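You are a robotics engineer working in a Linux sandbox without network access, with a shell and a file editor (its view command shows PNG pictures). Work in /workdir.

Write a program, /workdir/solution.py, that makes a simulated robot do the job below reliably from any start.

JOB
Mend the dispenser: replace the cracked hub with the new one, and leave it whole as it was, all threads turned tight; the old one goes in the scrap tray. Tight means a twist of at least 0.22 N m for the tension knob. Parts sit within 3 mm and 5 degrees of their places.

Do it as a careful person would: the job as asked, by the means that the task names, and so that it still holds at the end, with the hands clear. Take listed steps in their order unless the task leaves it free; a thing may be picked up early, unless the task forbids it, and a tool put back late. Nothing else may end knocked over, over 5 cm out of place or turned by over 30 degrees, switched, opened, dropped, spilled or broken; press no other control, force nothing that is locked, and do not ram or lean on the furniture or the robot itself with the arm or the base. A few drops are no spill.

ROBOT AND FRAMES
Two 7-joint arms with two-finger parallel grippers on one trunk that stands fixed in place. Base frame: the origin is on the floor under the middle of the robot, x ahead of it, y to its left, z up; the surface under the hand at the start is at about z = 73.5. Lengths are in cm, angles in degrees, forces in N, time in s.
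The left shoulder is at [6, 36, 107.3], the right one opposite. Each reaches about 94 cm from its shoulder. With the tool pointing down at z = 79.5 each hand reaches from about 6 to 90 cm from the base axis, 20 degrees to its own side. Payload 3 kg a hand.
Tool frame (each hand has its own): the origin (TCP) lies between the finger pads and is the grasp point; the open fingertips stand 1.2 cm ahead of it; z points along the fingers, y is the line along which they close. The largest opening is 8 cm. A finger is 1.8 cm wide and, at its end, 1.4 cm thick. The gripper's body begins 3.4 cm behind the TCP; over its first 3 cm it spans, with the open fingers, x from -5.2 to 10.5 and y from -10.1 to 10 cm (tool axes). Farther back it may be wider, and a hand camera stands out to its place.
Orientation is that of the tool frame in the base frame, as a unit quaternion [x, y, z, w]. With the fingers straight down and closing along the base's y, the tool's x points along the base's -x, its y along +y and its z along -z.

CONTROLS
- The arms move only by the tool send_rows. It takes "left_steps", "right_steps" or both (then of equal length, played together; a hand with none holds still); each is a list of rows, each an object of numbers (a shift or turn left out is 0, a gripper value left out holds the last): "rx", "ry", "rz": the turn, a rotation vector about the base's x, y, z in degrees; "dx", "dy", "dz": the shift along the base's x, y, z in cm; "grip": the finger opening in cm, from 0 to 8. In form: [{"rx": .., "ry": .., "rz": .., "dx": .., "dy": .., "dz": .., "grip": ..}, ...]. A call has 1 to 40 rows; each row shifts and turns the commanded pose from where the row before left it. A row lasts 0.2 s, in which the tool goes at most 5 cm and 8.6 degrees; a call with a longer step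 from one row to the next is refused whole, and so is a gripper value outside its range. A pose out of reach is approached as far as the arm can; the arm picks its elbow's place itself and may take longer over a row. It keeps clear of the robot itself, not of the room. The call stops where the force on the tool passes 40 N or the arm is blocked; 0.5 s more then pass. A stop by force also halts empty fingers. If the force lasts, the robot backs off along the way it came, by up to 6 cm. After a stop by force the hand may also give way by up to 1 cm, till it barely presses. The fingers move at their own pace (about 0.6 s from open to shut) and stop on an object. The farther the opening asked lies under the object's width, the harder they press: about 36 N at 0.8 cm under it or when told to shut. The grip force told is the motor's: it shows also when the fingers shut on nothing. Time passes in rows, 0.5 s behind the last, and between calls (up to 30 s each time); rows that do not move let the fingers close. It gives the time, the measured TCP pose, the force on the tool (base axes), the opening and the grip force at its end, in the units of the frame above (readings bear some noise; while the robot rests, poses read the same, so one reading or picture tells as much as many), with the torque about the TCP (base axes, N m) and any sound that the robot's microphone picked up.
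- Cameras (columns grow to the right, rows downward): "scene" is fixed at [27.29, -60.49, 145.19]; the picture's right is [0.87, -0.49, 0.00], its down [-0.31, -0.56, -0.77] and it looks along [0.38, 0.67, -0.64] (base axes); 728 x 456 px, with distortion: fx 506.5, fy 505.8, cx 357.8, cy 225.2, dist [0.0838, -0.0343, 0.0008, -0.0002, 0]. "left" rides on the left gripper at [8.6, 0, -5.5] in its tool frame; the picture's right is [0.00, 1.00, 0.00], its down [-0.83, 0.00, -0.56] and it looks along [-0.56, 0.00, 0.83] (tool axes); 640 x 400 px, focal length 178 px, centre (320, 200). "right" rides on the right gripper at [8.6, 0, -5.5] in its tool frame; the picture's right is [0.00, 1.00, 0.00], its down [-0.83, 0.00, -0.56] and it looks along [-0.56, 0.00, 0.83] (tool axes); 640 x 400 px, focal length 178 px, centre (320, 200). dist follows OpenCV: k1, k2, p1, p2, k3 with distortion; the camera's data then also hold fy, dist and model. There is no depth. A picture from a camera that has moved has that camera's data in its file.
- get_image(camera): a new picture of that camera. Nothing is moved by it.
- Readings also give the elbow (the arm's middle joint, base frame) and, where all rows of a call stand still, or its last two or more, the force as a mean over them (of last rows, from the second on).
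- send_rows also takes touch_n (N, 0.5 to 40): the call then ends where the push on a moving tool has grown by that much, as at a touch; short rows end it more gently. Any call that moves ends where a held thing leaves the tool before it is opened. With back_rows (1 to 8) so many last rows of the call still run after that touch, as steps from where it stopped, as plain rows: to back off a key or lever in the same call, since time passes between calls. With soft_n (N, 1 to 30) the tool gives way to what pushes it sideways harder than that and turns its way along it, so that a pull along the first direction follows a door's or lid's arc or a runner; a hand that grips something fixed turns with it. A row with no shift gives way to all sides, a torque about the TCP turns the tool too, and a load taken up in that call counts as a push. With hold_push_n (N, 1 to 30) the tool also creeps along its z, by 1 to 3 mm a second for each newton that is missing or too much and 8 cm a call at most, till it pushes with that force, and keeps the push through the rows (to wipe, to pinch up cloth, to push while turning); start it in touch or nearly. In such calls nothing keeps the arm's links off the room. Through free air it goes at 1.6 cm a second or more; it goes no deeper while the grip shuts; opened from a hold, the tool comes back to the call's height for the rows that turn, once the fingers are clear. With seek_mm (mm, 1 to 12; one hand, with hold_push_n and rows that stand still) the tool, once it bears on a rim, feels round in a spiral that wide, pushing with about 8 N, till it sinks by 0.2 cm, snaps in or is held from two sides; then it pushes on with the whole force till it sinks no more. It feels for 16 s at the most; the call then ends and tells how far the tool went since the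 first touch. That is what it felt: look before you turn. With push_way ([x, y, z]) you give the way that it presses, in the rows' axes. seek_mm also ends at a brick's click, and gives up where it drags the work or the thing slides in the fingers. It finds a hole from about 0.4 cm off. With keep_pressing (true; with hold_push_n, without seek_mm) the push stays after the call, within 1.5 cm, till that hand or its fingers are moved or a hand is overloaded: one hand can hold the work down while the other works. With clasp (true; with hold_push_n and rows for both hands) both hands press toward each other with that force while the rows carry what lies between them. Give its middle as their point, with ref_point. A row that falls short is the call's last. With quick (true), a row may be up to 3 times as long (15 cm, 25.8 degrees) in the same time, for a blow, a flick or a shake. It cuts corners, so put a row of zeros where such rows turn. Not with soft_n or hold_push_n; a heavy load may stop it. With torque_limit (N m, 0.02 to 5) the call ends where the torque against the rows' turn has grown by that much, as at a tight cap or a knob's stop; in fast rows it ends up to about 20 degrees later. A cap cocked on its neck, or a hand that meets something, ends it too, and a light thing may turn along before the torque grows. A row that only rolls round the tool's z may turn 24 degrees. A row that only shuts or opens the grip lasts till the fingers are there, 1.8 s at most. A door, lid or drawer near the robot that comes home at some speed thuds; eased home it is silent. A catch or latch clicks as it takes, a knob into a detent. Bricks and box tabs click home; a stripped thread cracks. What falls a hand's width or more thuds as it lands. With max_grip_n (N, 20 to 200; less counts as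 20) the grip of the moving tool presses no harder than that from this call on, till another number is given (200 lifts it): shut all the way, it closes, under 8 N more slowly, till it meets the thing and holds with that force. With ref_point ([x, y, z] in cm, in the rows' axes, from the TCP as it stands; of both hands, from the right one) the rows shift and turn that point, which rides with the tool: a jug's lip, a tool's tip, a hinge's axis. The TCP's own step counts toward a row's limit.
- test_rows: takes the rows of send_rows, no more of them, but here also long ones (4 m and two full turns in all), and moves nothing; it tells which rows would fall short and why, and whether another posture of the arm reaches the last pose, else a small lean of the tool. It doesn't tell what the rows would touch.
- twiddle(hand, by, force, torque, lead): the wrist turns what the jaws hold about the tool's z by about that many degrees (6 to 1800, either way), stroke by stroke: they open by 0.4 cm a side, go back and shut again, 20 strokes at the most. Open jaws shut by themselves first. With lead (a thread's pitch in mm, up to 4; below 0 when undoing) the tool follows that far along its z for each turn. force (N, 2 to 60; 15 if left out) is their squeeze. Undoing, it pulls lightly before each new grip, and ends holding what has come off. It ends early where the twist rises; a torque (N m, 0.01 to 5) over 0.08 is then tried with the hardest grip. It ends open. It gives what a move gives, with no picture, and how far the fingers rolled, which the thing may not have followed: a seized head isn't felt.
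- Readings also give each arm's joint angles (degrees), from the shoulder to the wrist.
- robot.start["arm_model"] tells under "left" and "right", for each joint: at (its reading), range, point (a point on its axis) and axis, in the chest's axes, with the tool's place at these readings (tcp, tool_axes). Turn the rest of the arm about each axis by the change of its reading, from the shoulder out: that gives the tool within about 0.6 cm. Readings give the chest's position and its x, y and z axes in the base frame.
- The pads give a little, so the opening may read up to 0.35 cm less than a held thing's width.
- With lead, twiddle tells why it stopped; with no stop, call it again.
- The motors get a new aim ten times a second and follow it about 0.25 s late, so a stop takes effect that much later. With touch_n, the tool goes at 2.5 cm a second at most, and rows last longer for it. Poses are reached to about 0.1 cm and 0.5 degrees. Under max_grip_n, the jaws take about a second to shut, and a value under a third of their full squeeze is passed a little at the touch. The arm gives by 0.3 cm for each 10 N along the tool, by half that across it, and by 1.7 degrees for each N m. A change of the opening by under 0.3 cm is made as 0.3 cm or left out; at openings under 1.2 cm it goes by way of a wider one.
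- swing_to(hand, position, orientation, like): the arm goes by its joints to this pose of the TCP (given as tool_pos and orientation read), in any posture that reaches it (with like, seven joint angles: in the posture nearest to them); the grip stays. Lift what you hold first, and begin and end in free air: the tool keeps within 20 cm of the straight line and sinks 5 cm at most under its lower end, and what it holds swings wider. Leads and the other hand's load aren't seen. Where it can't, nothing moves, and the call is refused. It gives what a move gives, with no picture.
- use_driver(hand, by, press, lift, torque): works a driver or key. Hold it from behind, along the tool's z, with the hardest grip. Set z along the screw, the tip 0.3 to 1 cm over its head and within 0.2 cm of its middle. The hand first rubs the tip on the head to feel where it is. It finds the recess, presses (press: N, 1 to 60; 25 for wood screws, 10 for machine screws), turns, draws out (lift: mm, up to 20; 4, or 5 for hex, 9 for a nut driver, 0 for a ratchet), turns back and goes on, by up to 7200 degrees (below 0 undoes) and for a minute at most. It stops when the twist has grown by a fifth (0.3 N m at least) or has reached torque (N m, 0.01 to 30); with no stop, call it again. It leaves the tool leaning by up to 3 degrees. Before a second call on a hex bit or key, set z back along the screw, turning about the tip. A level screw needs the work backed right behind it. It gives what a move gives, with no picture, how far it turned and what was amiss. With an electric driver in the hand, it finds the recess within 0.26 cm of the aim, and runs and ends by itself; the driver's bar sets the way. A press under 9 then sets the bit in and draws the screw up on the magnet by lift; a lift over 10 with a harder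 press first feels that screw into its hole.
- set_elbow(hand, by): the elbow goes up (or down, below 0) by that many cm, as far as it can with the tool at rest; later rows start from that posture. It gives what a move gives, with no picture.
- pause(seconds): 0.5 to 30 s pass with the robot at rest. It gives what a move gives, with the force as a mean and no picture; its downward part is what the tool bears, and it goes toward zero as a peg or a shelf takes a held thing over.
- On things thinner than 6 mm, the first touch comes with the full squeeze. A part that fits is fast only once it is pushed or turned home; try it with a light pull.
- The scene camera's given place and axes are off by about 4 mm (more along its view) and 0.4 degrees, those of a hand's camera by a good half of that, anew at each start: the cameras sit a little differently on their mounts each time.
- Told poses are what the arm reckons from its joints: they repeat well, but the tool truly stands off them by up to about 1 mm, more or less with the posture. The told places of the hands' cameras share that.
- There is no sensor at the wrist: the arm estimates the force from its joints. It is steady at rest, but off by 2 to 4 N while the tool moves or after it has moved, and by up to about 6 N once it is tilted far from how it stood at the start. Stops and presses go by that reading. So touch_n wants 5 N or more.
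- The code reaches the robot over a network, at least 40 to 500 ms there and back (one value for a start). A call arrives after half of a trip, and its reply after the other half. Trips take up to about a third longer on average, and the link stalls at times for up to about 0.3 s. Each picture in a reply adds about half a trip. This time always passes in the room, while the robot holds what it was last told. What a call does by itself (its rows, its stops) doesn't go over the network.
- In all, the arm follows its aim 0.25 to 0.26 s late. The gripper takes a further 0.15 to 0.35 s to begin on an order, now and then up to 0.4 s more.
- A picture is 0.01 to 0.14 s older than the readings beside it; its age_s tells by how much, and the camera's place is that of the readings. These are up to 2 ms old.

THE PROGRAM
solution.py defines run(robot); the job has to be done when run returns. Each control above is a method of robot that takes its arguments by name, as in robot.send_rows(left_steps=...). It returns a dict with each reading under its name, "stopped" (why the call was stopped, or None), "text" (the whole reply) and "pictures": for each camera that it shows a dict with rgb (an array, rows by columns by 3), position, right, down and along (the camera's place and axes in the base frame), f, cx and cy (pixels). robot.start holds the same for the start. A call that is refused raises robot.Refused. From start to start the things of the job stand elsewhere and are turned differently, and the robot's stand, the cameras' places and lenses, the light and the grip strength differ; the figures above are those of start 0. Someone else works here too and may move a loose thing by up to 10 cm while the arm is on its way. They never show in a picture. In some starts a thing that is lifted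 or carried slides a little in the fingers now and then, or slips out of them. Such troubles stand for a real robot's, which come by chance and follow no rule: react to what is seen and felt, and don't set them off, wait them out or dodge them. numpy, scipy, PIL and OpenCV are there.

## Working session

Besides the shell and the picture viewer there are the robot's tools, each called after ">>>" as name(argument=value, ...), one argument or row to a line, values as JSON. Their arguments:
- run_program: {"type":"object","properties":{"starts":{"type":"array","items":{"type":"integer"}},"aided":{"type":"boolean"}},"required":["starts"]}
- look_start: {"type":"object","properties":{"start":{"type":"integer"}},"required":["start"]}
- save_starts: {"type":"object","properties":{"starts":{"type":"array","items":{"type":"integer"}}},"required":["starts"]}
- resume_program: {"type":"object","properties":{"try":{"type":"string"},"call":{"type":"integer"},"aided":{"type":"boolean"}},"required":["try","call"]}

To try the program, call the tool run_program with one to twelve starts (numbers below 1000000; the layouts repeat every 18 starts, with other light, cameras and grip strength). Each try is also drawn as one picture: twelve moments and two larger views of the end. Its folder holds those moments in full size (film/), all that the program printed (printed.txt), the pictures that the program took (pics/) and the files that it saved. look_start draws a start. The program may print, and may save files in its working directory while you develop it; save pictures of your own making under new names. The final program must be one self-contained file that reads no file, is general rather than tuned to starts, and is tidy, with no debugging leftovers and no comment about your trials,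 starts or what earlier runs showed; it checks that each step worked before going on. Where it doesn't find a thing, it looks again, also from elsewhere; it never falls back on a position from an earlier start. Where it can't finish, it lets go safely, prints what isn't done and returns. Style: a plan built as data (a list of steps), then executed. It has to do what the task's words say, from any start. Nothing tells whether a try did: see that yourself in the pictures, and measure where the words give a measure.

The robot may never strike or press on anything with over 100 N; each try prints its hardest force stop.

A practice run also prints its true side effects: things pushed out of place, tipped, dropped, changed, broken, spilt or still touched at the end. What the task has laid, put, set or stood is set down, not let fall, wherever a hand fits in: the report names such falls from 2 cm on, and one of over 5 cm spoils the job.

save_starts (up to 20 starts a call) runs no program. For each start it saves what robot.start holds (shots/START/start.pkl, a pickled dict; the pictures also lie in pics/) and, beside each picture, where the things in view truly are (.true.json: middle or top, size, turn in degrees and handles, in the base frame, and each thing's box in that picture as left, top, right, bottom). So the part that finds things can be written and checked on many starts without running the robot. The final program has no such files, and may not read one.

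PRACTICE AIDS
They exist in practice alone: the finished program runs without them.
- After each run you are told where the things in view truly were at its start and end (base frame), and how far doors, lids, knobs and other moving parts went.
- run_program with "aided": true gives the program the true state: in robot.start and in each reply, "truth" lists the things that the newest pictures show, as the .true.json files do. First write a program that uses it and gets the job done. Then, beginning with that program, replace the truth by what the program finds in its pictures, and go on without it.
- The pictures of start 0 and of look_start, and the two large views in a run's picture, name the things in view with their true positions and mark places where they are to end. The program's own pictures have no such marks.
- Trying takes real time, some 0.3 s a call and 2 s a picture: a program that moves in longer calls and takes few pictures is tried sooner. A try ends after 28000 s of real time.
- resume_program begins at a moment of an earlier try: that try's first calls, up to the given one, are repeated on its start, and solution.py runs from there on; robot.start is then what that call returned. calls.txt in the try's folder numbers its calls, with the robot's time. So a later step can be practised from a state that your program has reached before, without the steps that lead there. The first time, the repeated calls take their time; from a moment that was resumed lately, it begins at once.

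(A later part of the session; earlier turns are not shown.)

```bash
cd /workdir; cat src/40_vision.py src/50_hand.py
```

```text
# ---------------------------------------------------------------- seeing

PALM_ROW = 345

# How much a pixel is like each colour, from its log ratios red/green (u) and blue/green (v) and its
# log brightness (w), all taken against the wood of the table.
COLOURS = {
    "wood": lambda u, v, w: ramp(-np.abs(u), -0.16, -0.08) * ramp(-np.abs(v), -0.2, -0.1),
    "blue": lambda u, v, w: ramp(v - u, 0.6, 0.9) * ramp(-u, 0.15, 0.3),
    "green": lambda u, v, w: ramp(-u - v, 0.08, 0.24) * ramp(-u, 0.15, 0.28),
    "yellow": lambda u, v, w: ramp(-v - 1.5 * np.maximum(u - 0.1, 0), 0.3, 0.55) * ramp(u, -0.25, -0.12),
    "orange": lambda u, v, w: ramp(u, 0.12, 0.24) * ramp(-v - 0.2 * u, -0.22, -0.1) * ramp(u + 0.2 * v, 0.02, 0.12),
    "red": lambda u, v, w: ramp(u, 0.15, 0.35) * ramp(v, -0.2, -0.05),
    "black": lambda u, v, w: ramp(-w, 0.35, 0.6) * ramp(v - u, 0.02, 0.15) * ramp(u - v, -0.9, -0.7),
    "grey": lambda u, v, w: ramp(v - u, 0.1, 0.2) * ramp(u - v, -0.8, -0.6) * ramp(u + v, -0.2, -0.1) * ramp(w, -0.7, -0.5),
    "paper": lambda u, v, w: ramp(v - u, 0.12, 0.24) * ramp(w, -0.45, -0.2),
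}


class View:
    """A picture with its camera. The spheres are parts of the robot that may hide things."""

    def __init__(self, picture, camera, spheres, mount=np.zeros(6), fingers=np.zeros((0, 4))):
        self.camera, self.fingers = camera, fingers
        self.rgb = np.ascontiguousarray(picture["rgb"][:None if camera == "scene" else PALM_ROW], np.float32)
        self.size = np.array(self.rgb.shape[1::-1])
        self.focal = np.array([picture["f"], picture.get("fy", picture["f"])])
        self.centre = np.array([picture["cx"], picture["cy"]])
        self.dist = np.array(picture.get("dist", np.zeros(5)), float)
        self.told = camera_pose(picture)
        self.remount(mount)
        self.spheres = spheres[np.linalg.norm(spheres[:, :3] - self.eye, axis=1) > spheres[:, 3] + 2]
        self.maps = {}
        log = np.log(cv2.GaussianBlur(self.rgb, (0, 0), 0.7) + 8)
        tone = np.dstack([log[..., 0] - log[..., 1], log[..., 2] - log[..., 1], log.mean(2)])
        self.tone = tone - self._wood(tone)

    def remount(self, mount):
        """Shift and turn the camera against its told pose, in its own axes."""
        pose = self.told.outer(Pose(mount[:3], turn(mount[3:])))
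        self.eye, self.axes = pose.position, pose.axes

    def _wood(self, tone):
        grid = np.stack(np.meshgrid(np.arange(35.0, 100, 1.5), np.arange(-45.0, 60, 1.5), TABLE), -1).reshape(-1, 3)
        uv = self.project(grid)
        seen = self.sample(tone, uv[self.inside(uv)])
        wood = np.array([0.19, -0.33, 4.97], np.float32)
        for reach in (0.2, 0.12, 0.07):
            near = seen[np.linalg.norm(seen[:, :2] - wood[:2], axis=1) < reach]
            if len(near) > 30:
                wood = np.median(near, 0)
        return wood

    def like(self, colour):
        if colour not in self.maps:
            self.maps[colour] = COLOURS[colour](*np.moveaxis(self.tone, 2, 0)).astype(np.float32)
        return self.maps[colour]

    def depth(self, points):
        return (points - self.eye) @ self.axes[:, 2]

    def project(self, points):
        local = (points - self.eye) @ self.axes
        xy = local[..., :2] / np.maximum(local[..., 2:], 1e-3)
        if self.dist.any():
            k1, k2, p1, p2, k3 = self.dist
            x, y = xy[..., 0], xy[..., 1]
            r2 = np.minimum(x * x + y * y, 1.2)
            gain = 1 + r2 * (k1 + r2 * (k2 + r2 * k3))
            xy = np.stack([x * gain + 2 * p1 * x * y + p2 * (r2 + 2 * x * x),
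                           y * gain + 2 * p2 * x * y + p1 * (r2 + 2 * y * y)], -1)
        return np.where(local[..., 2:] > 0.3, xy * self.focal + self.centre, -9999.0)

    def hit(self, pixel, z):
        """Where the ray through a pixel comes down to height z, or None."""
        xy = cv2.undistortPoints(((pixel - self.centre) / self.focal).reshape(1, 1, 2), np.eye(3), self.dist).ravel()
        ray = self.axes @ [xy[0], xy[1], 1]
        reach = (z - self.eye[2]) / ray[2] if ray[2] < -0.05 else -1
        return self.eye + ray * reach if reach > 0 else None

    def inside(self, uv, margin=2):
        return np.all((uv > margin) & (uv < self.size - 1 - margin), -1)

    @staticmethod
    def sample(image, uv):
        """Values of an image at pixels of any shape (..., 2)."""
        flat = np.ascontiguousarray(uv, np.float32).reshape(-1, 2)
        padded = np.zeros((len(flat) // 256 + 1, 256, 2), np.float32)
        padded.reshape(-1, 2)[:len(flat)] = flat
        out = cv2.remap(image, padded, None, cv2.INTER_LINEAR, borderMode=cv2.BORDER_REPLICATE)
        return out.reshape((-1,) + image.shape[2:])[:len(flat)].reshape(uv.shape[:-1] + image.shape[2:])

    def hull(self, points):
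        """Corners of the outline of a convex piece, as points and as pixels."""
        points = points[self.depth(points) > 0.5]
        if len(points) < 3:
            return None
        uv = self.project(points)
        order = cv2.convexHull(uv.astype(np.float32), returnPoints=False).ravel()
        return (points[order], uv[order]) if len(order) > 2 else None

    def hidden(self, points, middle, others):
        """Which points, of a thing with that middle, lie outside the picture or behind something."""
        uv = self.project(points)
        out = ~self.inside(uv)
        rays, reach = unit(points - self.eye), np.linalg.norm(points - self.eye, axis=1)
        for spheres, limit in ((self.spheres, reach[:, None]), (self.fingers, np.inf)):
            to = spheres[:, :3] - self.eye
            along = rays @ to.T
            out |= ((along > 0) & (along < limit) & ((to * to).sum(1) - along ** 2 < spheres[:, 3] ** 2)).any(1)
        for other in others:
            if isinstance(other, Leaflet):
                out |= other.screens(self.eye, points)
                continue
            for piece in other.blockers():
                if np.linalg.norm(piece.mean(0) - self.eye) < np.linalg.norm(middle - self.eye):
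                    hull = self.hull(piece)
                    if hull is not None:
                        out |= beyond(hull[1], uv) < 1.5
        return out

    def outline(self, thing, count=72):
        """Points along a thing's outline, with their pixels, outward normals and their piece's middle pixel."""
        hulls = [h for h in map(self.hull, thing.surfaces()) if h is not None]
        found = [(np.zeros((0, 3)),) + (np.zeros((0, 2)),) * 3]
        for hull in hulls:
            points, uv = (np.vstack([a, a[:1]]) for a in hull)
            edges = np.diff(uv, axis=0)
            lengths = np.linalg.norm(edges, axis=1) + 1e-9
            ends = np.cumsum(lengths)
            marks = (np.arange(count) + 0.5) / count * ends[-1]
            k = np.searchsorted(ends, marks)
            spots = points[k + 1] + (points[k] - points[k + 1]) * ((ends[k] - marks) / lengths[k])[:, None]
            pixels, middle = self.project(spots), (uv.min(0) + uv.max(0)) / 2
            normals = unit(edges[k, ::-1] * [1, -1])
            keep = np.ones(count, bool)
            for other in hulls:
                if other is not hull:
                    keep &= beyond(other[1], pixels) > 0.5
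            found.append((spots[keep], pixels[keep], normals[keep], np.tile(middle, (keep.sum(), 1))))
        return [np.vstack(column) for column in zip(*found)]

    def match(self, thing, others):
        """How well a thing at its pose matches the picture (1 at best), and how much this view counts."""
        points, uv, normals, middles = self.outline(thing, 36)
        if len(points) < 8:
            return 0.0, 0.0
        seen = ~self.hidden(points, thing.middle, others)
        width = self.focal[0] * 2 * thing.radius / max(self.depth(thing.middle), 1)
        if seen.mean() < 0.3 or width < 7:
            return 0.0, 0.0
        like, uv, normals, middles = self.like(thing.colour), uv[seen], normals[seen], middles[seen]
        within = self.sample(like, np.array([middles + (uv - middles) * k for k in (0.55, 0.8)])).mean()
        around = self.sample(like, uv + normals * (2 + 0.1 * width)).mean()
        return float(within - around), float(seen.mean() ** 2 * min(width / 25, 2))

    def edges(self, thing, others, reach, with_bore=False):
        """Edges near a thing's outline: its points, their normals, the edge pixels and their weights."""
        points, uv, normals, _ = self.outline(thing)
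        is_bore = np.zeros(len(points), bool)
        if with_bore and thing.bore and thing.axis @ unit(self.eye - thing.point(thing.height)) > 0.3:
            rim = lathe((thing.bore, thing.height))[::2] @ thing.axes.T + thing.position
            pixels = self.project(rim)
            across = unit((np.roll(pixels, 1, 0) - np.roll(pixels, -1, 0))[:, ::-1] * [1, -1])
            across *= np.sign(((pixels.mean(0) - pixels) * across).sum(1))[:, None]
            points, uv, normals = np.vstack([points, rim]), np.vstack([uv, pixels]), np.vstack([normals, across])
            is_bore = np.r_[is_bore, np.ones(len(rim), bool)]
        keep = ~self.hidden(points, thing.middle, others)
        points, uv, normals, is_bore = points[keep], uv[keep], normals[keep], is_bore[keep]
        steps = np.arange(-reach - 3, reach + 3.1, 0.5)
        lines = uv[:, None] + normals[:, None] * steps[:, None]
        colour, like = self.sample(self.rgb, lines), self.sample(self.like(thing.colour), lines)
        face = colour[is_bore, :3].mean(1, keepdims=True)
        change = np.linalg.norm(colour[is_bore] - face, axis=2) / (np.linalg.norm(face, axis=2) + 30)
        like[is_bore] = np.minimum.accumulate(1 - ramp(change, 0.05, 0.17), axis=1)
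        spots = np.arange(6, len(steps) - 6)
        drop = sum(like[:, spots - k] - like[:, spots + k] for k in (2, 3, 4, 5)) / 4
        slope = np.linalg.norm(colour[:, spots + 1] - colour[:, spots - 1], axis=2)
        best = np.argmax(np.maximum(drop, 0) * np.sqrt(slope) * np.exp(-0.5 * (steps[spots] / reach) ** 2), 1)
        rows = np.arange(len(points))
        window = colour[rows[:, None], spots[best, None] + np.arange(-4, 5)]
        gain = np.maximum(np.einsum("nkc,nc->nk", np.diff(window, axis=1), window[:, -1] - window[:, 0]), 0) ** 2
        offset = steps[spots[best]] + (gain @ np.arange(-1.75, 1.8, 0.5)) / (gain.sum(1) + 1e-9)
        return points, normals, uv + normals * offset[:, None], ramp(drop[rows, best], 0.15, 0.55)

    def misfit(self, points, normals, pixels):
        """Pixels by which the edges lie beyond the points, and the gradient of that for a shift of each point."""
        uv = self.project(points)
        gradient = np.stack([((self.project(points + d) - uv) * normals).sum(1) for d in np.eye(3) * 0.01], 1) * 100
        return ((pixels - uv) * normals).sum(1), gradient

    def blobs(self, thing):
        """Where the thing's middle would be for each patch of its colour that has about its size."""
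        mask = cv2.morphologyEx((self.like(thing.colour) > 0.5).astype(np.uint8), cv2.MORPH_OPEN, np.ones((2, 2), np.uint8))
        count, _, stats, centres = cv2.connectedComponentsWithStats(mask)
        out = []
        for k in np.flatnonzero(stats[:, 4] > 12):
            point = self.hit(centres[k] - 0.5, TABLE + min(thing.height / 2, thing.radius)) if k else None
            if point is not None:
                area = stats[k, 4] * (self.depth(point) / self.focal[0]) ** 2
                if 0.2 < area / (thing.radius * (2.4 * thing.radius + 1.2 * thing.height)) < 4:
                    out.append(point)
        return out


def camera_pose(picture):
    axes = np.column_stack([picture["right"], picture["down"], picture["along"]])
    return Pose(picture["position"], Rotation.from_matrix(axes).as_matrix())


def beyond(corners, uv):
    """About how many pixels each of uv lies outside a convex outline (below 0 inside)."""
    normals = unit((np.roll(corners, -1, 0) - corners)[:, ::-1] * [1, -1])
    return (uv @ normals.T - (corners * normals).sum(1)).max(1)


def match(thing, views, others):
    """The match of a thing over several views, and how much they count together."""
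    scores, weights = np.array([v.match(thing, others) for v in views]).T
    return float(scores @ weights / (weights.sum() + 1e-9)), float(weights.sum())


def fit(thing, views, others, slack, play=2.0, frame=np.eye(3), pivot=None, with_bore=False):
    """A copy of the thing, moved so that its outline lies on the edges in the views, and the share that does.

    slack: how far it may be expected to be shifted along (cm) and turned about (degrees) the frame's axes;
    play: how far off (cm) its outline may be at first; pivot: the height on its axis about which it turns.
    """
    spread = np.r_[slack[:3], np.radians(slack[3:]), 0.4 * bool(thing.spins), 0.3] + 1e-5

    def refine(pose):
        moved, share = np.zeros(8), 0.0
        for share_of_play in (1, 1, 0.6, 0.35, 0.2, 0.1, 0, 0):
            centre = pose.point(pose.height / 2 if pivot is None else pivot)
            normal, right, good, count = np.diag(spread ** -2), -moved / spread ** 2, 0.0, 1e-9
            for view in views:
                reach = int(np.clip(share_of_play * play * view.focal[0] / max(view.depth(centre), 3), 2, 30))
                points, normals, pixels, weights = view.edges(pose, others, reach, with_bore and reach < 9)
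                if len(points) < 6:
                    continue
                miss, gradient = view.misfit(points, normals, pixels)
                miss -= moved[7]
                lever = np.cross(points - centre, gradient)
                rows = np.column_stack([gradient @ frame, lever @ frame, lever @ pose.axis, np.ones(len(miss))])
                good, count = good + np.sum((weights > 0.3) * np.exp(-0.3 * miss ** 2)), count + len(miss)
                weights = weights / (1 + (miss / (0.35 * reach)) ** 2) * (0.2 if view.camera == "scene" else 1)
                normal, right = normal + (rows.T * weights) @ rows, right + (rows.T * weights) @ miss
            step = np.linalg.solve(normal, right)
            moved, share = moved + step, good / count
            spin = turn(frame @ step[3:6] + pose.axis * step[6])
            pose = pose.at(centre + frame @ step[:3] + spin @ (pose.position - centre), spin @ pose.axes)
        return pose, share

    starts = [thing.at(thing.position, thing.axes @ turn(UP * np.radians(spin))) for spin in thing.spins or [0]]
    return max(map(refine, starts), key=lambda result: result[1])


def settle(thing, views, others, play=2.0):
    """Fit a thing that stands or lies on a level surface."""
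    return fit(thing, views, others, (3, 3, 0, 0, 0, 25 if 10 < thing.tilt < 170 else 0), play)[0]


def fit_held(part, view, tool):
    """Fit a part between the jaws, where it can slide and pivot but hardly move along the line of closing."""
    pivot = np.clip((tool.position - part.position) @ part.axis, 0, part.height)
    return fit(part, [view], [], (0.6, 0.15, 0.6, 1, 6, 1), 1.0, tool.axes, pivot, True)


def fit_mount(groups, views, others, doubt):
    """The shift and turn of a camera on its mount with which its views agree on where some things stand.

    The things of a group stand on one axis, which may be as far as doubt (cm) from where it is believed to be.
    """
    marks = [(g, thing) for g, group in enumerate(groups) for thing in group]
    spread = np.r_[[0.3] * 3, np.radians([0.35] * 3), [0.03] * 3 * len(views), [doubt] * 2 * len(groups), [0.3] * len(marks)]
    state = np.zeros(len(spread))
    for reach in (12, 8, 5, 3, 2, 2):
        normal, right = np.diag(spread ** -2), -state / spread ** 2
        for i, view in enumerate(views):
            view.remount(state[:6])
            stray = slice(6 + 3 * i, 9 + 3 * i)
            view.eye = view.eye + state[stray]
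            for k, (g, thing) in enumerate(marks):
                shift, blur = 6 + 3 * len(views) + 2 * g + np.arange(2), k - len(marks)
                thing = thing.at(thing.position + [*state[shift], 0])
                points, normals, pixels, weights = view.edges(thing, [o for o in others if o.name != thing.name], reach)
                miss, gradient = view.misfit(points, normals, pixels)
                miss -= state[blur]
                rows = np.zeros((len(miss), len(state)))
                rows[:, :3], rows[:, stray] = -gradient @ view.axes, -gradient
                rows[:, 3:6] = -np.cross(points - view.eye, gradient) @ view.axes
                rows[:, shift], rows[:, blur] = gradient[:, :2], 1
                weights = weights / (1 + (miss / (0.3 * reach)) ** 2)
                normal, right = normal + (rows.T * weights) @ rows, right + (rows.T * weights) @ miss
        state = state + np.linalg.solve(normal, right)
    for view in views:
        view.remount(state[:6])
    return state[:6]


def find_leaflet(leaflet, views):
    """The leaflet where the views show paper inside its edges, wood in front and its blue disc, or None."""
    def on_board(across, up):
        return np.column_stack([np.multiply(up, leaflet.LEAN), across, np.multiply(up, leaflet.TOP)])

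    span, rise = np.linspace(-20, 20, 14), np.linspace(0.03, 0.4, 4)
    probes = [("paper", on_board(np.tile(span, 3), np.repeat([0.025, 0.45, 0.86], 14)), 1.0),
              ("paper", on_board(np.repeat([-20.2, 20.2], 4), np.tile(rise, 2)), 0.5),
              ("wood", np.array([[x, y, 0] for x in (-1.2, -3) for y in span]), 1.0),
              ("wood", np.array([[x, y, 0] for x in (0, 2) for y in (-22.5, 22.5)]), 0.5),
              ("blue", on_board([-15.2, -15.2, -11.8, -18.6], [0.09, 0.33, 0.21, 0.21]), 0.7)]

    def score(poses):
        cos, sin = np.cos(np.radians(poses[:, 2:])), np.sin(np.radians(poses[:, 2:]))
        total = np.zeros(len(poses))
        for colour, (x, y, z), weight in ((c, p.T, w) for c, p, w in probes):
            points = np.stack([poses[:, :1] + cos * x - sin * y, poses[:, 1:2] + sin * x + cos * y, 0 * cos + z + TABLE], -1)
            for view in views:
                uv = view.project(points)
                total += weight * (view.sample(view.like(colour), uv) * view.inside(uv)).mean(1)
        return total / len(views) / sum(p[2] for p in probes)

    def grid(*axes):
        return np.stack(np.meshgrid(*axes), -1).reshape(-1, 3)

    poses = grid(np.arange(50.0, 115, 2), np.arange(-50.0, 60, 3), np.arange(-30.0, 31, 6))
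    for size in (1.0, 0.4):
        scores = np.concatenate([score(chunk) for chunk in np.array_split(poses, len(poses) // 4000 + 1)])
        around = grid(*[np.arange(-2, 3) * size * k for k in (1, 1.3, 2.5)])
        poses = (poses[np.argsort(-scores)[:8], None] + around).reshape(-1, 3)
    scores = score(poses)
    x, y, yaw = poses[np.argmax(scores)]
    return leaflet.at([x, y, TABLE], turn(UP * np.radians(yaw))) if scores.max() > 0.35 else None


def find(thing, views, others):
    """The thing lying anywhere on the table in any of its resting poses, or None."""
    spots = []
    for view in views:
        for spot in view.blobs(thing):
            screened = any(isinstance(o, Leaflet) and o.screens(view.eye, spot[None])[0] for o in others)
            if 25 < spot[0] < 125 and abs(spot[1]) < 85 and not screened and all(np.linalg.norm(spot - s) > 1.5 for s in spots):
                spots.append(spot)
    guesses = []
    for spot in spots:
        poses = [thing.resting(spot, tilt, azimuth) for tilt in thing.rests for azimuth in azimuths_of(thing, tilt)]
        scores = [match(p, views, others) for p in poses[:1] + poses[1::4]]
        if max(s for s, _ in scores) > 0.15:
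            guesses.append((max(s * min(w, 1) for s, w in scores), poses))
    guesses.sort(key=lambda g: -g[0])
    fitted = [best_pose(poses, views, others) for _, poses in guesses[:3]]
    fitted = [f for f in fitted if f[1] > 0.5]
    return max(fitted, key=lambda f: f[1])[0] if fitted else None


def azimuths_of(thing, tilt):
    if isinstance(thing, Tray) or tilt == 90:
        return range(0, 180, 30)
    return [0] if tilt in (0, 180) else range(0, 360, 30)


def best_pose(poses, views, others):
    """Of several poses of a thing, the one that fits the views best, and its match."""
    poses = sorted(poses, key=lambda p: -match(p, views, others)[0])
    level = [p for p in poses[3:] if not 10 < p.tilt < 170 and not isinstance(p, Tray)]
    results = []
    for pose in poses[:3] + level:
        pose = settle(pose, views, others)
        score, weight = match(pose, views, others)
        share = fit(pose, views, others, np.zeros(6), 0)[1]
        results.append((score + share + 0.08 * (pose.tilt < 10), pose, score * min(1, weight / 0.4)))
    return max(results, key=lambda r: r[0])[1:]


# ---------------------------------------------------------------- driving a hand

class Trouble(Exception):
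    """Something went otherwise than it should have."""


class Hand:
    """One arm with its gripper, and the part that it holds."""

    CAMERA = Pose([8.56, 0, -5.47], np.column_stack([[0, 1, 0], unit([-0.8268, 0, -0.5625]), unit([-0.5625, 0, 0.8268])]))

    def __init__(self, robot, side):
        start = robot.start
        self.robot, self.side = robot, side
        self.arm = Arm(start["arm_model"][side], np.array(start["chest position"]), start["chest axes"])
        self._read(start)
        self.home, self.aim = self.q, self.pose
        self.load, self.grasp, self.held_width = None, None, 0.0
        self.parked, self.clear = False, True

    def _read(self, reply):
        self.q = np.array(reply[f"{self.side}_joint angles"])
        self.pose = Pose(reply[f"{self.side}_tool_pos"], Rotation.from_quat(reply[f"{self.side}_orientation"]).as_matrix())
        self.width = reply[f"{self.side}_gripper_width"]
        self.moment = np.array(reply[f"{self.side}_moment"])

    def _call(self, control, **arguments):
        try:
            reply = getattr(self.robot, control)(**arguments)
        except self.robot.Refused as refusal:
            self.aim = self.pose
            raise Trouble(f"{control} was refused: {refusal}") from None
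        self._read(reply)
        self.parked = False
        shift, spin = (np.linalg.norm(v) for v in self.aim.way_to(self.pose))
        astray = reply["stopped"] or shift > 0.2 or np.degrees(spin) > 1.2
        self.aim = self.pose if astray else self.aim.towards(self.pose, 0.4)
        return reply

    def spheres(self):
        return np.vstack([self.arm.body(self.q)[0], self.pose.place(hand_spheres(self.width))])

    def take_pose_from(self, picture):
        """The camera's told pose is steadier than the tool's reading."""
        self.pose = camera_pose(picture).outer(self.CAMERA.inner(Pose(np.zeros(3), np.eye(3))))
        self.aim = self.aim.towards(self.pose, 0.6)

    def move(self, *poses, step=2.5, degrees=6.0, grip=None, **limits):
        """Go in straight lines through the poses; returns whether one of the limits ended the move."""
        path, last = [], self.aim
        for pose in poses:
            path += [last] * (2 * bool(path)) + last.steps_to(pose, step, degrees)
            last = pose
        for first in range(0, len(path), 40):
            rows = []
            for pose in path[first:first + 40]:
                shift, spin = self.aim.way_to(pose)
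                rows.append(dict(zip(("dx", "dy", "dz", "rx", "ry", "rz"), np.r_[shift, np.degrees(spin)].tolist())))
                self.aim = pose
            if grip is not None:
                rows[0]["grip"] = float(min(grip, 8))
            reply = self._call("send_rows", **{f"{self.side}_steps": rows}, **limits)
            self.check_hold()
            if reply["stopped"] and limits:
                return True
            if reply["stopped"]:
                raise Trouble(f"the {self.side} arm was {reply['stopped']}")
        if np.linalg.norm(self.pose.position - last.position) > 1:
            raise Trouble(f"the {self.side} arm fell short of its aim")
        return False

    def swing(self, pose, q):
        reply = self._call("swing_to", hand=self.side, position=pose.position.tolist(),
                           orientation=Rotation.from_matrix(pose.axes).as_quat().tolist(), like=q.tolist())
        if reply["stopped"]:
            raise Trouble(f"the {self.side} arm was {reply['stopped']}")

    def twiddle(self, by, torque, lead):
        return self._call("twiddle", hand=self.side, by=by, force=30, torque=torque, lead=lead)

    def grip(self, width):
        self._call("send_rows", **{f"{self.side}_steps": [{"grip": float(min(width, 8))}]})

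    def hold(self, part, width):
        """Shut the jaws on a part that should be that wide."""
        self.grip(0)
        if abs(self.width - width) > 0.55:
            raise Trouble(f"the jaws shut to {self.width:.1f} cm instead of {width:.1f} cm on the {part.name}")
        self.load, self.grasp, self.held_width = part, self.pose.inner(part.pose), self.width
        part.place = "hand"

    def check_hold(self):
        if self.load is None:
            return
        part = self.load
        part.adopt(self.pose.outer(self.grasp))
        if self.width < self.held_width - 1.2:
            self.load, part.place = None, "lost"
            raise Trouble(f"the {part.name} has slipped out of the jaws")

    def release(self, place):
        self.load.place, self.load = place, None
        self.grip(self.held_width + 2)
```

```bash
cd /workdir; cat src/60_bench.py src/70_planner.py
```

```text
# ---------------------------------------------------------------- what is known of the table

class Bench:
    """The hands and the things, kept up to date from pictures."""

    PLUG_HEIGHT = 5.6

    def __init__(self, robot):
        self.robot = robot
        self.hands = [Hand(robot, side) for side in ("left", "right")]
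        self.things = make_things()
        self.mounts = {camera: np.zeros(6) for camera in ("scene", "left", "right")}
        self.rod_azimuth = None
        self.leaflet, self.foot, self.tray, self.roll, self.plug = (
            self.things[name] for name in ("leaflet", "foot", "tray", "roll", "plug"))

    def view(self, camera, picture=None):
        picture = picture or self.robot.get_image(camera=camera)["pictures"][camera]
        spheres, fingers = [], np.zeros((0, 4))
        for hand in self.hands:
            if hand.side == camera:
                hand.take_pose_from(picture)
                hand.check_hold()
                fingers = hand.pose.place(finger_spheres(hand.width))
            else:
                spheres.append(hand.spheres())
        self.restack()
        return View(picture, camera, np.vstack(spheres), self.mounts[camera], fingers)

    def restack(self):
        """Let the parts follow what bears them."""
        for part in self.things.values():
            if part.place == "rod" and self.foot.position is not None:
                part.position = self.foot.point(part.seat)
        if self.plug.place == "roll" and self.roll.position is not None:
            self.plug.adopt(Pose(self.roll.point(self.PLUG_HEIGHT), self.roll.axes))

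    def bearer(self, thing):
        """The roll for the plug that sits in it, else the thing itself."""
        return self.roll if thing.place == "roll" else thing

    def face(self, thing):
        """What shows the pose of a thing best: for the roll, the plug that covers it."""
        return self.plug if thing is self.roll and self.plug.place == "roll" else thing

    def others(self, *things):
        """Every thing of known pose but these."""
        names = [t.name for t in things]
        return [t for t in self.things.values()
                if t.position is not None and self.bearer(t).place != "lost" and t.name not in names]

    def stack(self):
        return [self.foot] + [t for t in self.things.values() if self.bearer(t).place == "rod"]

    def follow(self, thing, fitted):
        """Move a thing as its face has to move to come to the fitted pose."""
        thing.adopt(fitted.pose.outer(self.face(thing).pose.inner(thing.pose)))
        self.restack()

    def confirm(self, thing, views, play=2.0):
        """Whether the views show a resting thing about where it is believed to be; None if they can't tell.

        If they do, its pose is refined.
        """
        face = self.face(thing)
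        others = self.others(thing, face)
        if match(face, views, others)[1] < 0.15:
            return None
        fitted = settle(face, views, others, play)
        if match(fitted, views, others)[0] < 0.4:
            return False
        self.follow(thing, fitted)
        return True

    def search(self, thing, views):
        """Look for a thing anywhere on the table; returns whether it was found."""
        if thing is self.leaflet:
            found = find_leaflet(thing, views)
        else:
            found = find(thing, views, self.others(thing, self.face(thing), *(self.stack() if thing is self.foot else [])))
        if found is not None:
            thing.adopt(found)
            thing.place = "table"
            self.restack()
        return found is not None

    def review(self, views):
        """Follow up the things on the table that are no longer where they were; returns those that moved."""
        moved = []
        for thing in self.others(self.leaflet):
            if thing.place != "table":
                continue
            score, weight = match(self.face(thing), views, self.others(thing, self.face(thing)))
            before = thing.middle
            if weight > 0.3 and score < 0.45 and not self.confirm(thing, views):
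                self.search(thing, views)
            if np.linalg.norm(thing.middle - before) > 1.5:
                print(f"The {thing.name} has been moved.")
                moved.append(thing)
        return moved

    def measure_load(self, hand, view):
        """Find how the part sits in the jaws now."""
        part, face = hand.load, self.face(hand.load)
        fitted, share = fit_held(face, view, hand.pose)
        if share < 0.4:
            return False
        self.follow(part, fitted)
        hand.grasp = hand.pose.inner(part.pose)
        return True


# ---------------------------------------------------------------- planning moves

Pick = namedtuple("Pick", "cost hand grasp pose q_hover q_lifted")
Put = namedtuple("Put", "cost route spot")

BACK = 6.0


def squeeze(gap, least, ample):
    """A cost that is 0 with ample room, 1 with the least that will do, and infinite below that."""
    return np.where(gap < least, np.inf, ramp(-gap, -ample, -least) ** 2)


def gap(spheres, things):
    """The least room between each set of spheres (..., count, 4) and the things."""
    gaps = [(t.distance(spheres[..., :3]) - spheres[..., 3]).min(-1) for t in things]
    return np.min(gaps, 0) if gaps else np.full(spheres.shape[:-2], 99.0)


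def headroom(spheres):
    return (spheres[..., 2] - spheres[..., 3]).min(-1) - TABLE


def grasp_pose(part, grasp, azimuth):
    """The tool's pose for a grasp, lifted where the hand would else meet the table."""
    lean = np.degrees(np.arctan2(part.axis @ heading(azimuth), part.axis[2]))
    axes = tool_axes(azimuth, (grasp.angle - lean + 180) % 360 - 180)
    pose = Pose(part.point(grasp.height) - axes[:, 2] * grasp.ahead, axes)
    return pose.shifted(UP * max(0, 0.17 - headroom(pose.place(hand_spheres(8)))))


def holding_pose(held, target, azimuth):
    """The tool's pose that brings a part, held at a pose in the tool frame, to the target."""
    axis = held.axes[:, 2]
    lean = np.arctan2(target.axis @ heading(azimuth), target.axis[2])
    axes = tool_axes(azimuth, np.degrees(np.arctan2(axis[0], -axis[2]) - lean))
    axes = turn_between(axes @ axis, target.axis) @ axes
    return Pose(target.position - axes @ held.position, axes)


def grasp_options(part, fitting):
    """Pairs of a grasp and an azimuth from which to take the part."""
    level = not 10 < part.tilt < 170
    azimuths = np.arange(-180, 180, 15) if level else bearing(part.axis) + np.array([0, 180])
    if fitting:
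        return [(part.fitting, azimuth) for azimuth in azimuths]
    height, width = (part.fitting.height, part.fitting.width) if part.tilt < 10 else part.waist
    return [(Grasp((tilt + np.degrees(np.arctan2(part.axis @ heading(azimuth), part.axis[2])) + 180) % 360 - 180,
                   height, 0.2, width), azimuth) for azimuth in azimuths for tilt in (-24, -12, 0, 15, 30, 42)]


class Planner:
    """Finds ways for one hand, and for the part that it is to move, among the things as they are known."""

    def __init__(self, bench, hand, part=None, ignored=()):
        self.bench, self.hand, self.arm, self.part = bench, hand, hand.arm, part
        self.own = [part, bench.face(part)] if part else []
        self.things = bench.others(*self.own, *ignored)
        self.stack = [t for t in bench.stack() if t in self.things]

    def strain(self, q, poses, opening=8.0, load=None, tight=()):
        """The cost of postures. The hand may come as near as it likes to the tight things."""
        body, hand = self.arm.body(q), poses.place(hand_spheres(opening))
        loose = [t for t in self.things if t not in tight]
        cost = squeeze(self.arm.slack(q), 3, 25) + squeeze(q[:, 3], 32, 60)
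        cost += squeeze(np.minimum(gap(body, self.things), headroom(body)), 1, 6)
        cost += squeeze(gap(hand, loose), 0.8, 4) + squeeze(np.minimum(gap(hand, tight), headroom(hand)), 0, 1e-3)
        if load is not None:
            cost += squeeze(gap(poses.place(load), loose), 0.8, 2)
        return cost

    def follow(self, q, route, **carrying):
        """The postures at the end of routes that are followed by rows, and the worst strain on the way."""
        q, cost = np.array(np.broadcast_to(q, (len(route[0].position), 7))), np.zeros(len(route[0].position))
        for start, end in zip(route, route[1:]):
            for poses in start.steps_to(end, 2.5, 10):
                live = np.isfinite(cost)
                if live.any():
                    before = q[live]
                    q[live], miss = self.arm.solve(before, poses[live], 2)
                    jump = np.abs(q[live] - before).max(1)
                    strain = self.strain(q[live], poses[live], **carrying) + squeeze(-miss, -0.3, -0.1) + squeeze(-jump, -25, -14)
                    cost[live] = np.maximum(cost[live], strain)
        return q, cost

    def postures(self, poses, **carrying):
        """Comfortable postures for poses, and their strain."""
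        q, miss = self.arm.solve(np.tile(self.hand.home, (len(poses.position), 1)), poses, 26, 0.3)
        return q, self.strain(q, poses, **carrying) + squeeze(-miss, -0.3, -0.1)

    def best_pose(self, poses, dislike=None):
        """The best of some poses, with the posture in which to come down to it, or None."""
        poses = Pose.stack(poses)
        q, cost = self.postures(poses)
        q_hover, way = self.follow(q, [poses, poses.raised_to(HOVER)])
        cost = np.maximum(cost, way) + (dislike(self.arm.body(q)) if dislike else 0)
        best = np.argmin(cost)
        return (poses[best], q_hover[best]) if np.isfinite(cost[best]) else None

    def can_swing(self, start, end):
        q = np.linspace(start, end, 30)
        poses = self.arm.pose(q)
        spheres = np.concatenate([self.arm.body(q), poses.place(hand_spheres(8))], 1)
        return min(gap(spheres, self.things).min(), headroom(spheres).min()) > 2.5

    def load_shape(self, held):
        """Spheres in the tool frame that cover the part, with the plug if that rides in it."""
        return np.vstack([held.outer(self.part.pose.inner(t.pose)).place(t.spheres()) for t in self.own])

    def lifted(self, poses):
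        """Where a grasp ends once the part is off the rod or off the table."""
        return poses.shifted(UP * (ROD_TIP + 2 - self.part.seat if self.part.place == "rod" else 5))

    def off_side(self, azimuths):
        """Side grasps at the rod keep to one azimuth, so that what is left of the camera's errors cancels."""
        if self.part.fitting.angle < 30 or self.bench.rod_azimuth is None:
            return 0.0
        return 0.006 * np.minimum(np.abs((azimuths - self.bench.rod_azimuth + 180) % 360 - 180), 60)

    def picks(self, fitting):
        """The ways to take the part where it is, the best first."""
        part = self.part
        options = grasp_options(part, fitting)
        poses = Pose.stack([grasp_pose(part, *option) for option in options])
        tight = self.own + (self.stack if part.place == "rod" else [])
        opening = min(8, options[0][0].width + 3.5)
        q, cost = self.postures(poses, opening=opening, tight=tight)
        live = np.flatnonzero(np.isfinite(cost))
        if not live.size:
            return []
        poses, q, cost = poses[live], q[live], cost[live]
        near = poses.backed(BACK)
        q_hover, way_in = self.follow(q, [poses, near, near.raised_to(HOVER)], opening=opening, tight=tight)
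        q_lifted, way_out = self.follow(q, [poses, self.lifted(poses)], opening=opening, tight=[t for t in tight if t not in self.own])
        cost = np.max([cost, way_in, way_out], 0) + 0.1 * np.abs(q - self.hand.home).mean(1) / 30
        cost += self.off_side(np.array([options[k][1] for k in live])) if part.place == "rod" else 0
        cost += 0 if fitting else 0.3 * (1 + poses.axes[:, 2, 2])
        return [Pick(cost[k], self.hand, options[live[k]][0], poses[k], q_hover[k], q_lifted[k])
                for k in np.argsort(cost) if np.isfinite(cost[k])]

    def put_on_rod(self, q, start, held, width):
        """The best way from a pose to the part's seat: past a look at the foot, over the tip and down."""
        foot, part = self.bench.foot, self.part
        seat = part.at(foot.point(part.seat), np.eye(3))
        azimuths = start.azimuth + np.arange(-150, 151, 15)
        ends = Pose.stack([holding_pose(held, seat, azimuth) for azimuth in azimuths])
        over = ends.shifted(UP * (ROD_TIP + 2 - part.seat))
        sight = over
        if part.fitting.angle > 30:
            sight = Pose.stack([Pose(at_height(foot.position - 14 * heading(a), TABLE + 15), tool_axes(a, 48)) for a in azimuths])
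        starts = Pose.stack([start] * len(azimuths))
        best = None
        high = Pose(sight.raised_to(over.position[0, 2]).position, over.axes)
        extra = 0.002 * np.abs(azimuths - start.azimuth) + self.off_side(azimuths)
        for level in (sight.position[0, 2], over.position[0, 2]):
            route = [starts, starts.raised_to(level), sight.raised_to(level), sight, high, over]
            put = self.finish(q, route, ends, self.stack, held, width, extra)
            if put and (best is None or put.cost + 0.3 < best.cost):
                best = put._replace(spot=seat)
        return best

    def put_down(self, q, start, held, width, spots, floor=TABLE, tight=()):
        """The best way from a pose to set the part down, as upright as can be, on one of the spots (point, cost)."""
        part, axis = self.part, held.axes[:, 2]
        angle = np.degrees(np.arctan2(axis[0], -axis[2]))
        leans = {np.copysign(lean, angle): lean / 60 for lean in (0, part.topple / 3, part.topple)}
        leans.update({np.copysign(rest, angle): 1 + rest / 60 for rest in part.rests[1:] if rest < part.tilt - 20})
        options = [(part.resting(spot, lean, azimuth, floor), azimuth, cost + extra + 0.002 * abs(azimuth - start.azimuth))
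                   for spot, cost in spots for lean, extra in leans.items() if -30 < angle - lean < 85
                   for azimuth in start.azimuth + np.arange(-90, 91, 30)]
        if not options:
            return None
        ends = Pose.stack([holding_pose(held, target, azimuth) for target, azimuth, _ in options])
        extra = np.array([option[2] for option in options])
        keep = np.argsort(extra + self.postures(ends, opening=width, tight=tight)[1])[:40]
        ends, starts, best = ends[keep], Pose.stack([start] * len(keep)), None
        for rise in (5, ROD_TIP + 2):
            above = ends.shifted(UP * rise)
            level = np.maximum(above.position[:, 2], start.position[2])
            route = [starts, starts.raised_to(level), above.raised_to(level), ends.shifted(UP * 5)]
            put = self.finish(q, route, ends, tight, held, width, extra[keep])
            if put and (best is None or put.cost + 0.3 < best.cost):
                best = put._replace(spot=options[keep[put.spot]][0])
        return best

    def finish(self, q, route, ends, tight, held, width, extra):
        """The best of some routes, each continued down to its end pose and away from there with open jaws."""
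        load, away = self.load_shape(held), ends.backed(BACK)
        q, carry = self.follow(q, route, opening=width, load=load)
        q, lower = self.follow(q, [route[-1], ends], opening=width, load=load, tight=tight)
        q, leave = self.follow(q, [ends, away, away.raised_to(HOVER)], opening=min(8, width + 2), tight=tight)
        cost = np.max([carry, lower, leave], 0) + extra
        best = np.argmin(cost)
        return Put(cost[best], [poses[best] for poses in route[1:] + [ends]], best) if np.isfinite(cost[best]) else None

    def free_spots(self, spots, lanes, fitting):
        """The best of some spots, with their costs, for the part to stand free and for this hand to take it again."""
        part = self.part
        columns = np.array([[0, 0, z, part.radius] for z in (1, part.height)]) + np.pad(spots, ((0, 0), (0, 1)))[:, None]
        cost = 2 * squeeze(gap(columns, self.things), 3, 13) + np.linalg.norm((spots - part.middle)[:, :2], axis=1) / 60
        for lane in lanes:
            room = np.linalg.norm(columns[:, :, None, :3] - lane[:, :3], axis=3) - lane[:, 3] - part.radius
            cost += 3 * ramp(-room.min((1, 2)), -5, -1)
        keep = np.argsort(cost)[:70]
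        grasp = part.fitting if fitting else part.fitting._replace(angle=0)
        poses = Pose.stack([grasp_pose(part.resting(spots[k]), grasp, a) for k in keep for a in range(-180, 180, 30)])
        q, strain = self.postures(poses)
        strain = np.maximum(strain, self.follow(q, [poses, poses.backed(BACK)])[1])
        cost = cost[keep] + np.sort(strain.reshape(len(keep), -1))[:, :2].mean(1)
        return [(spots[keep[k]], cost[k]) for k in np.argsort(cost)[:8] if np.isfinite(cost[k])]
```

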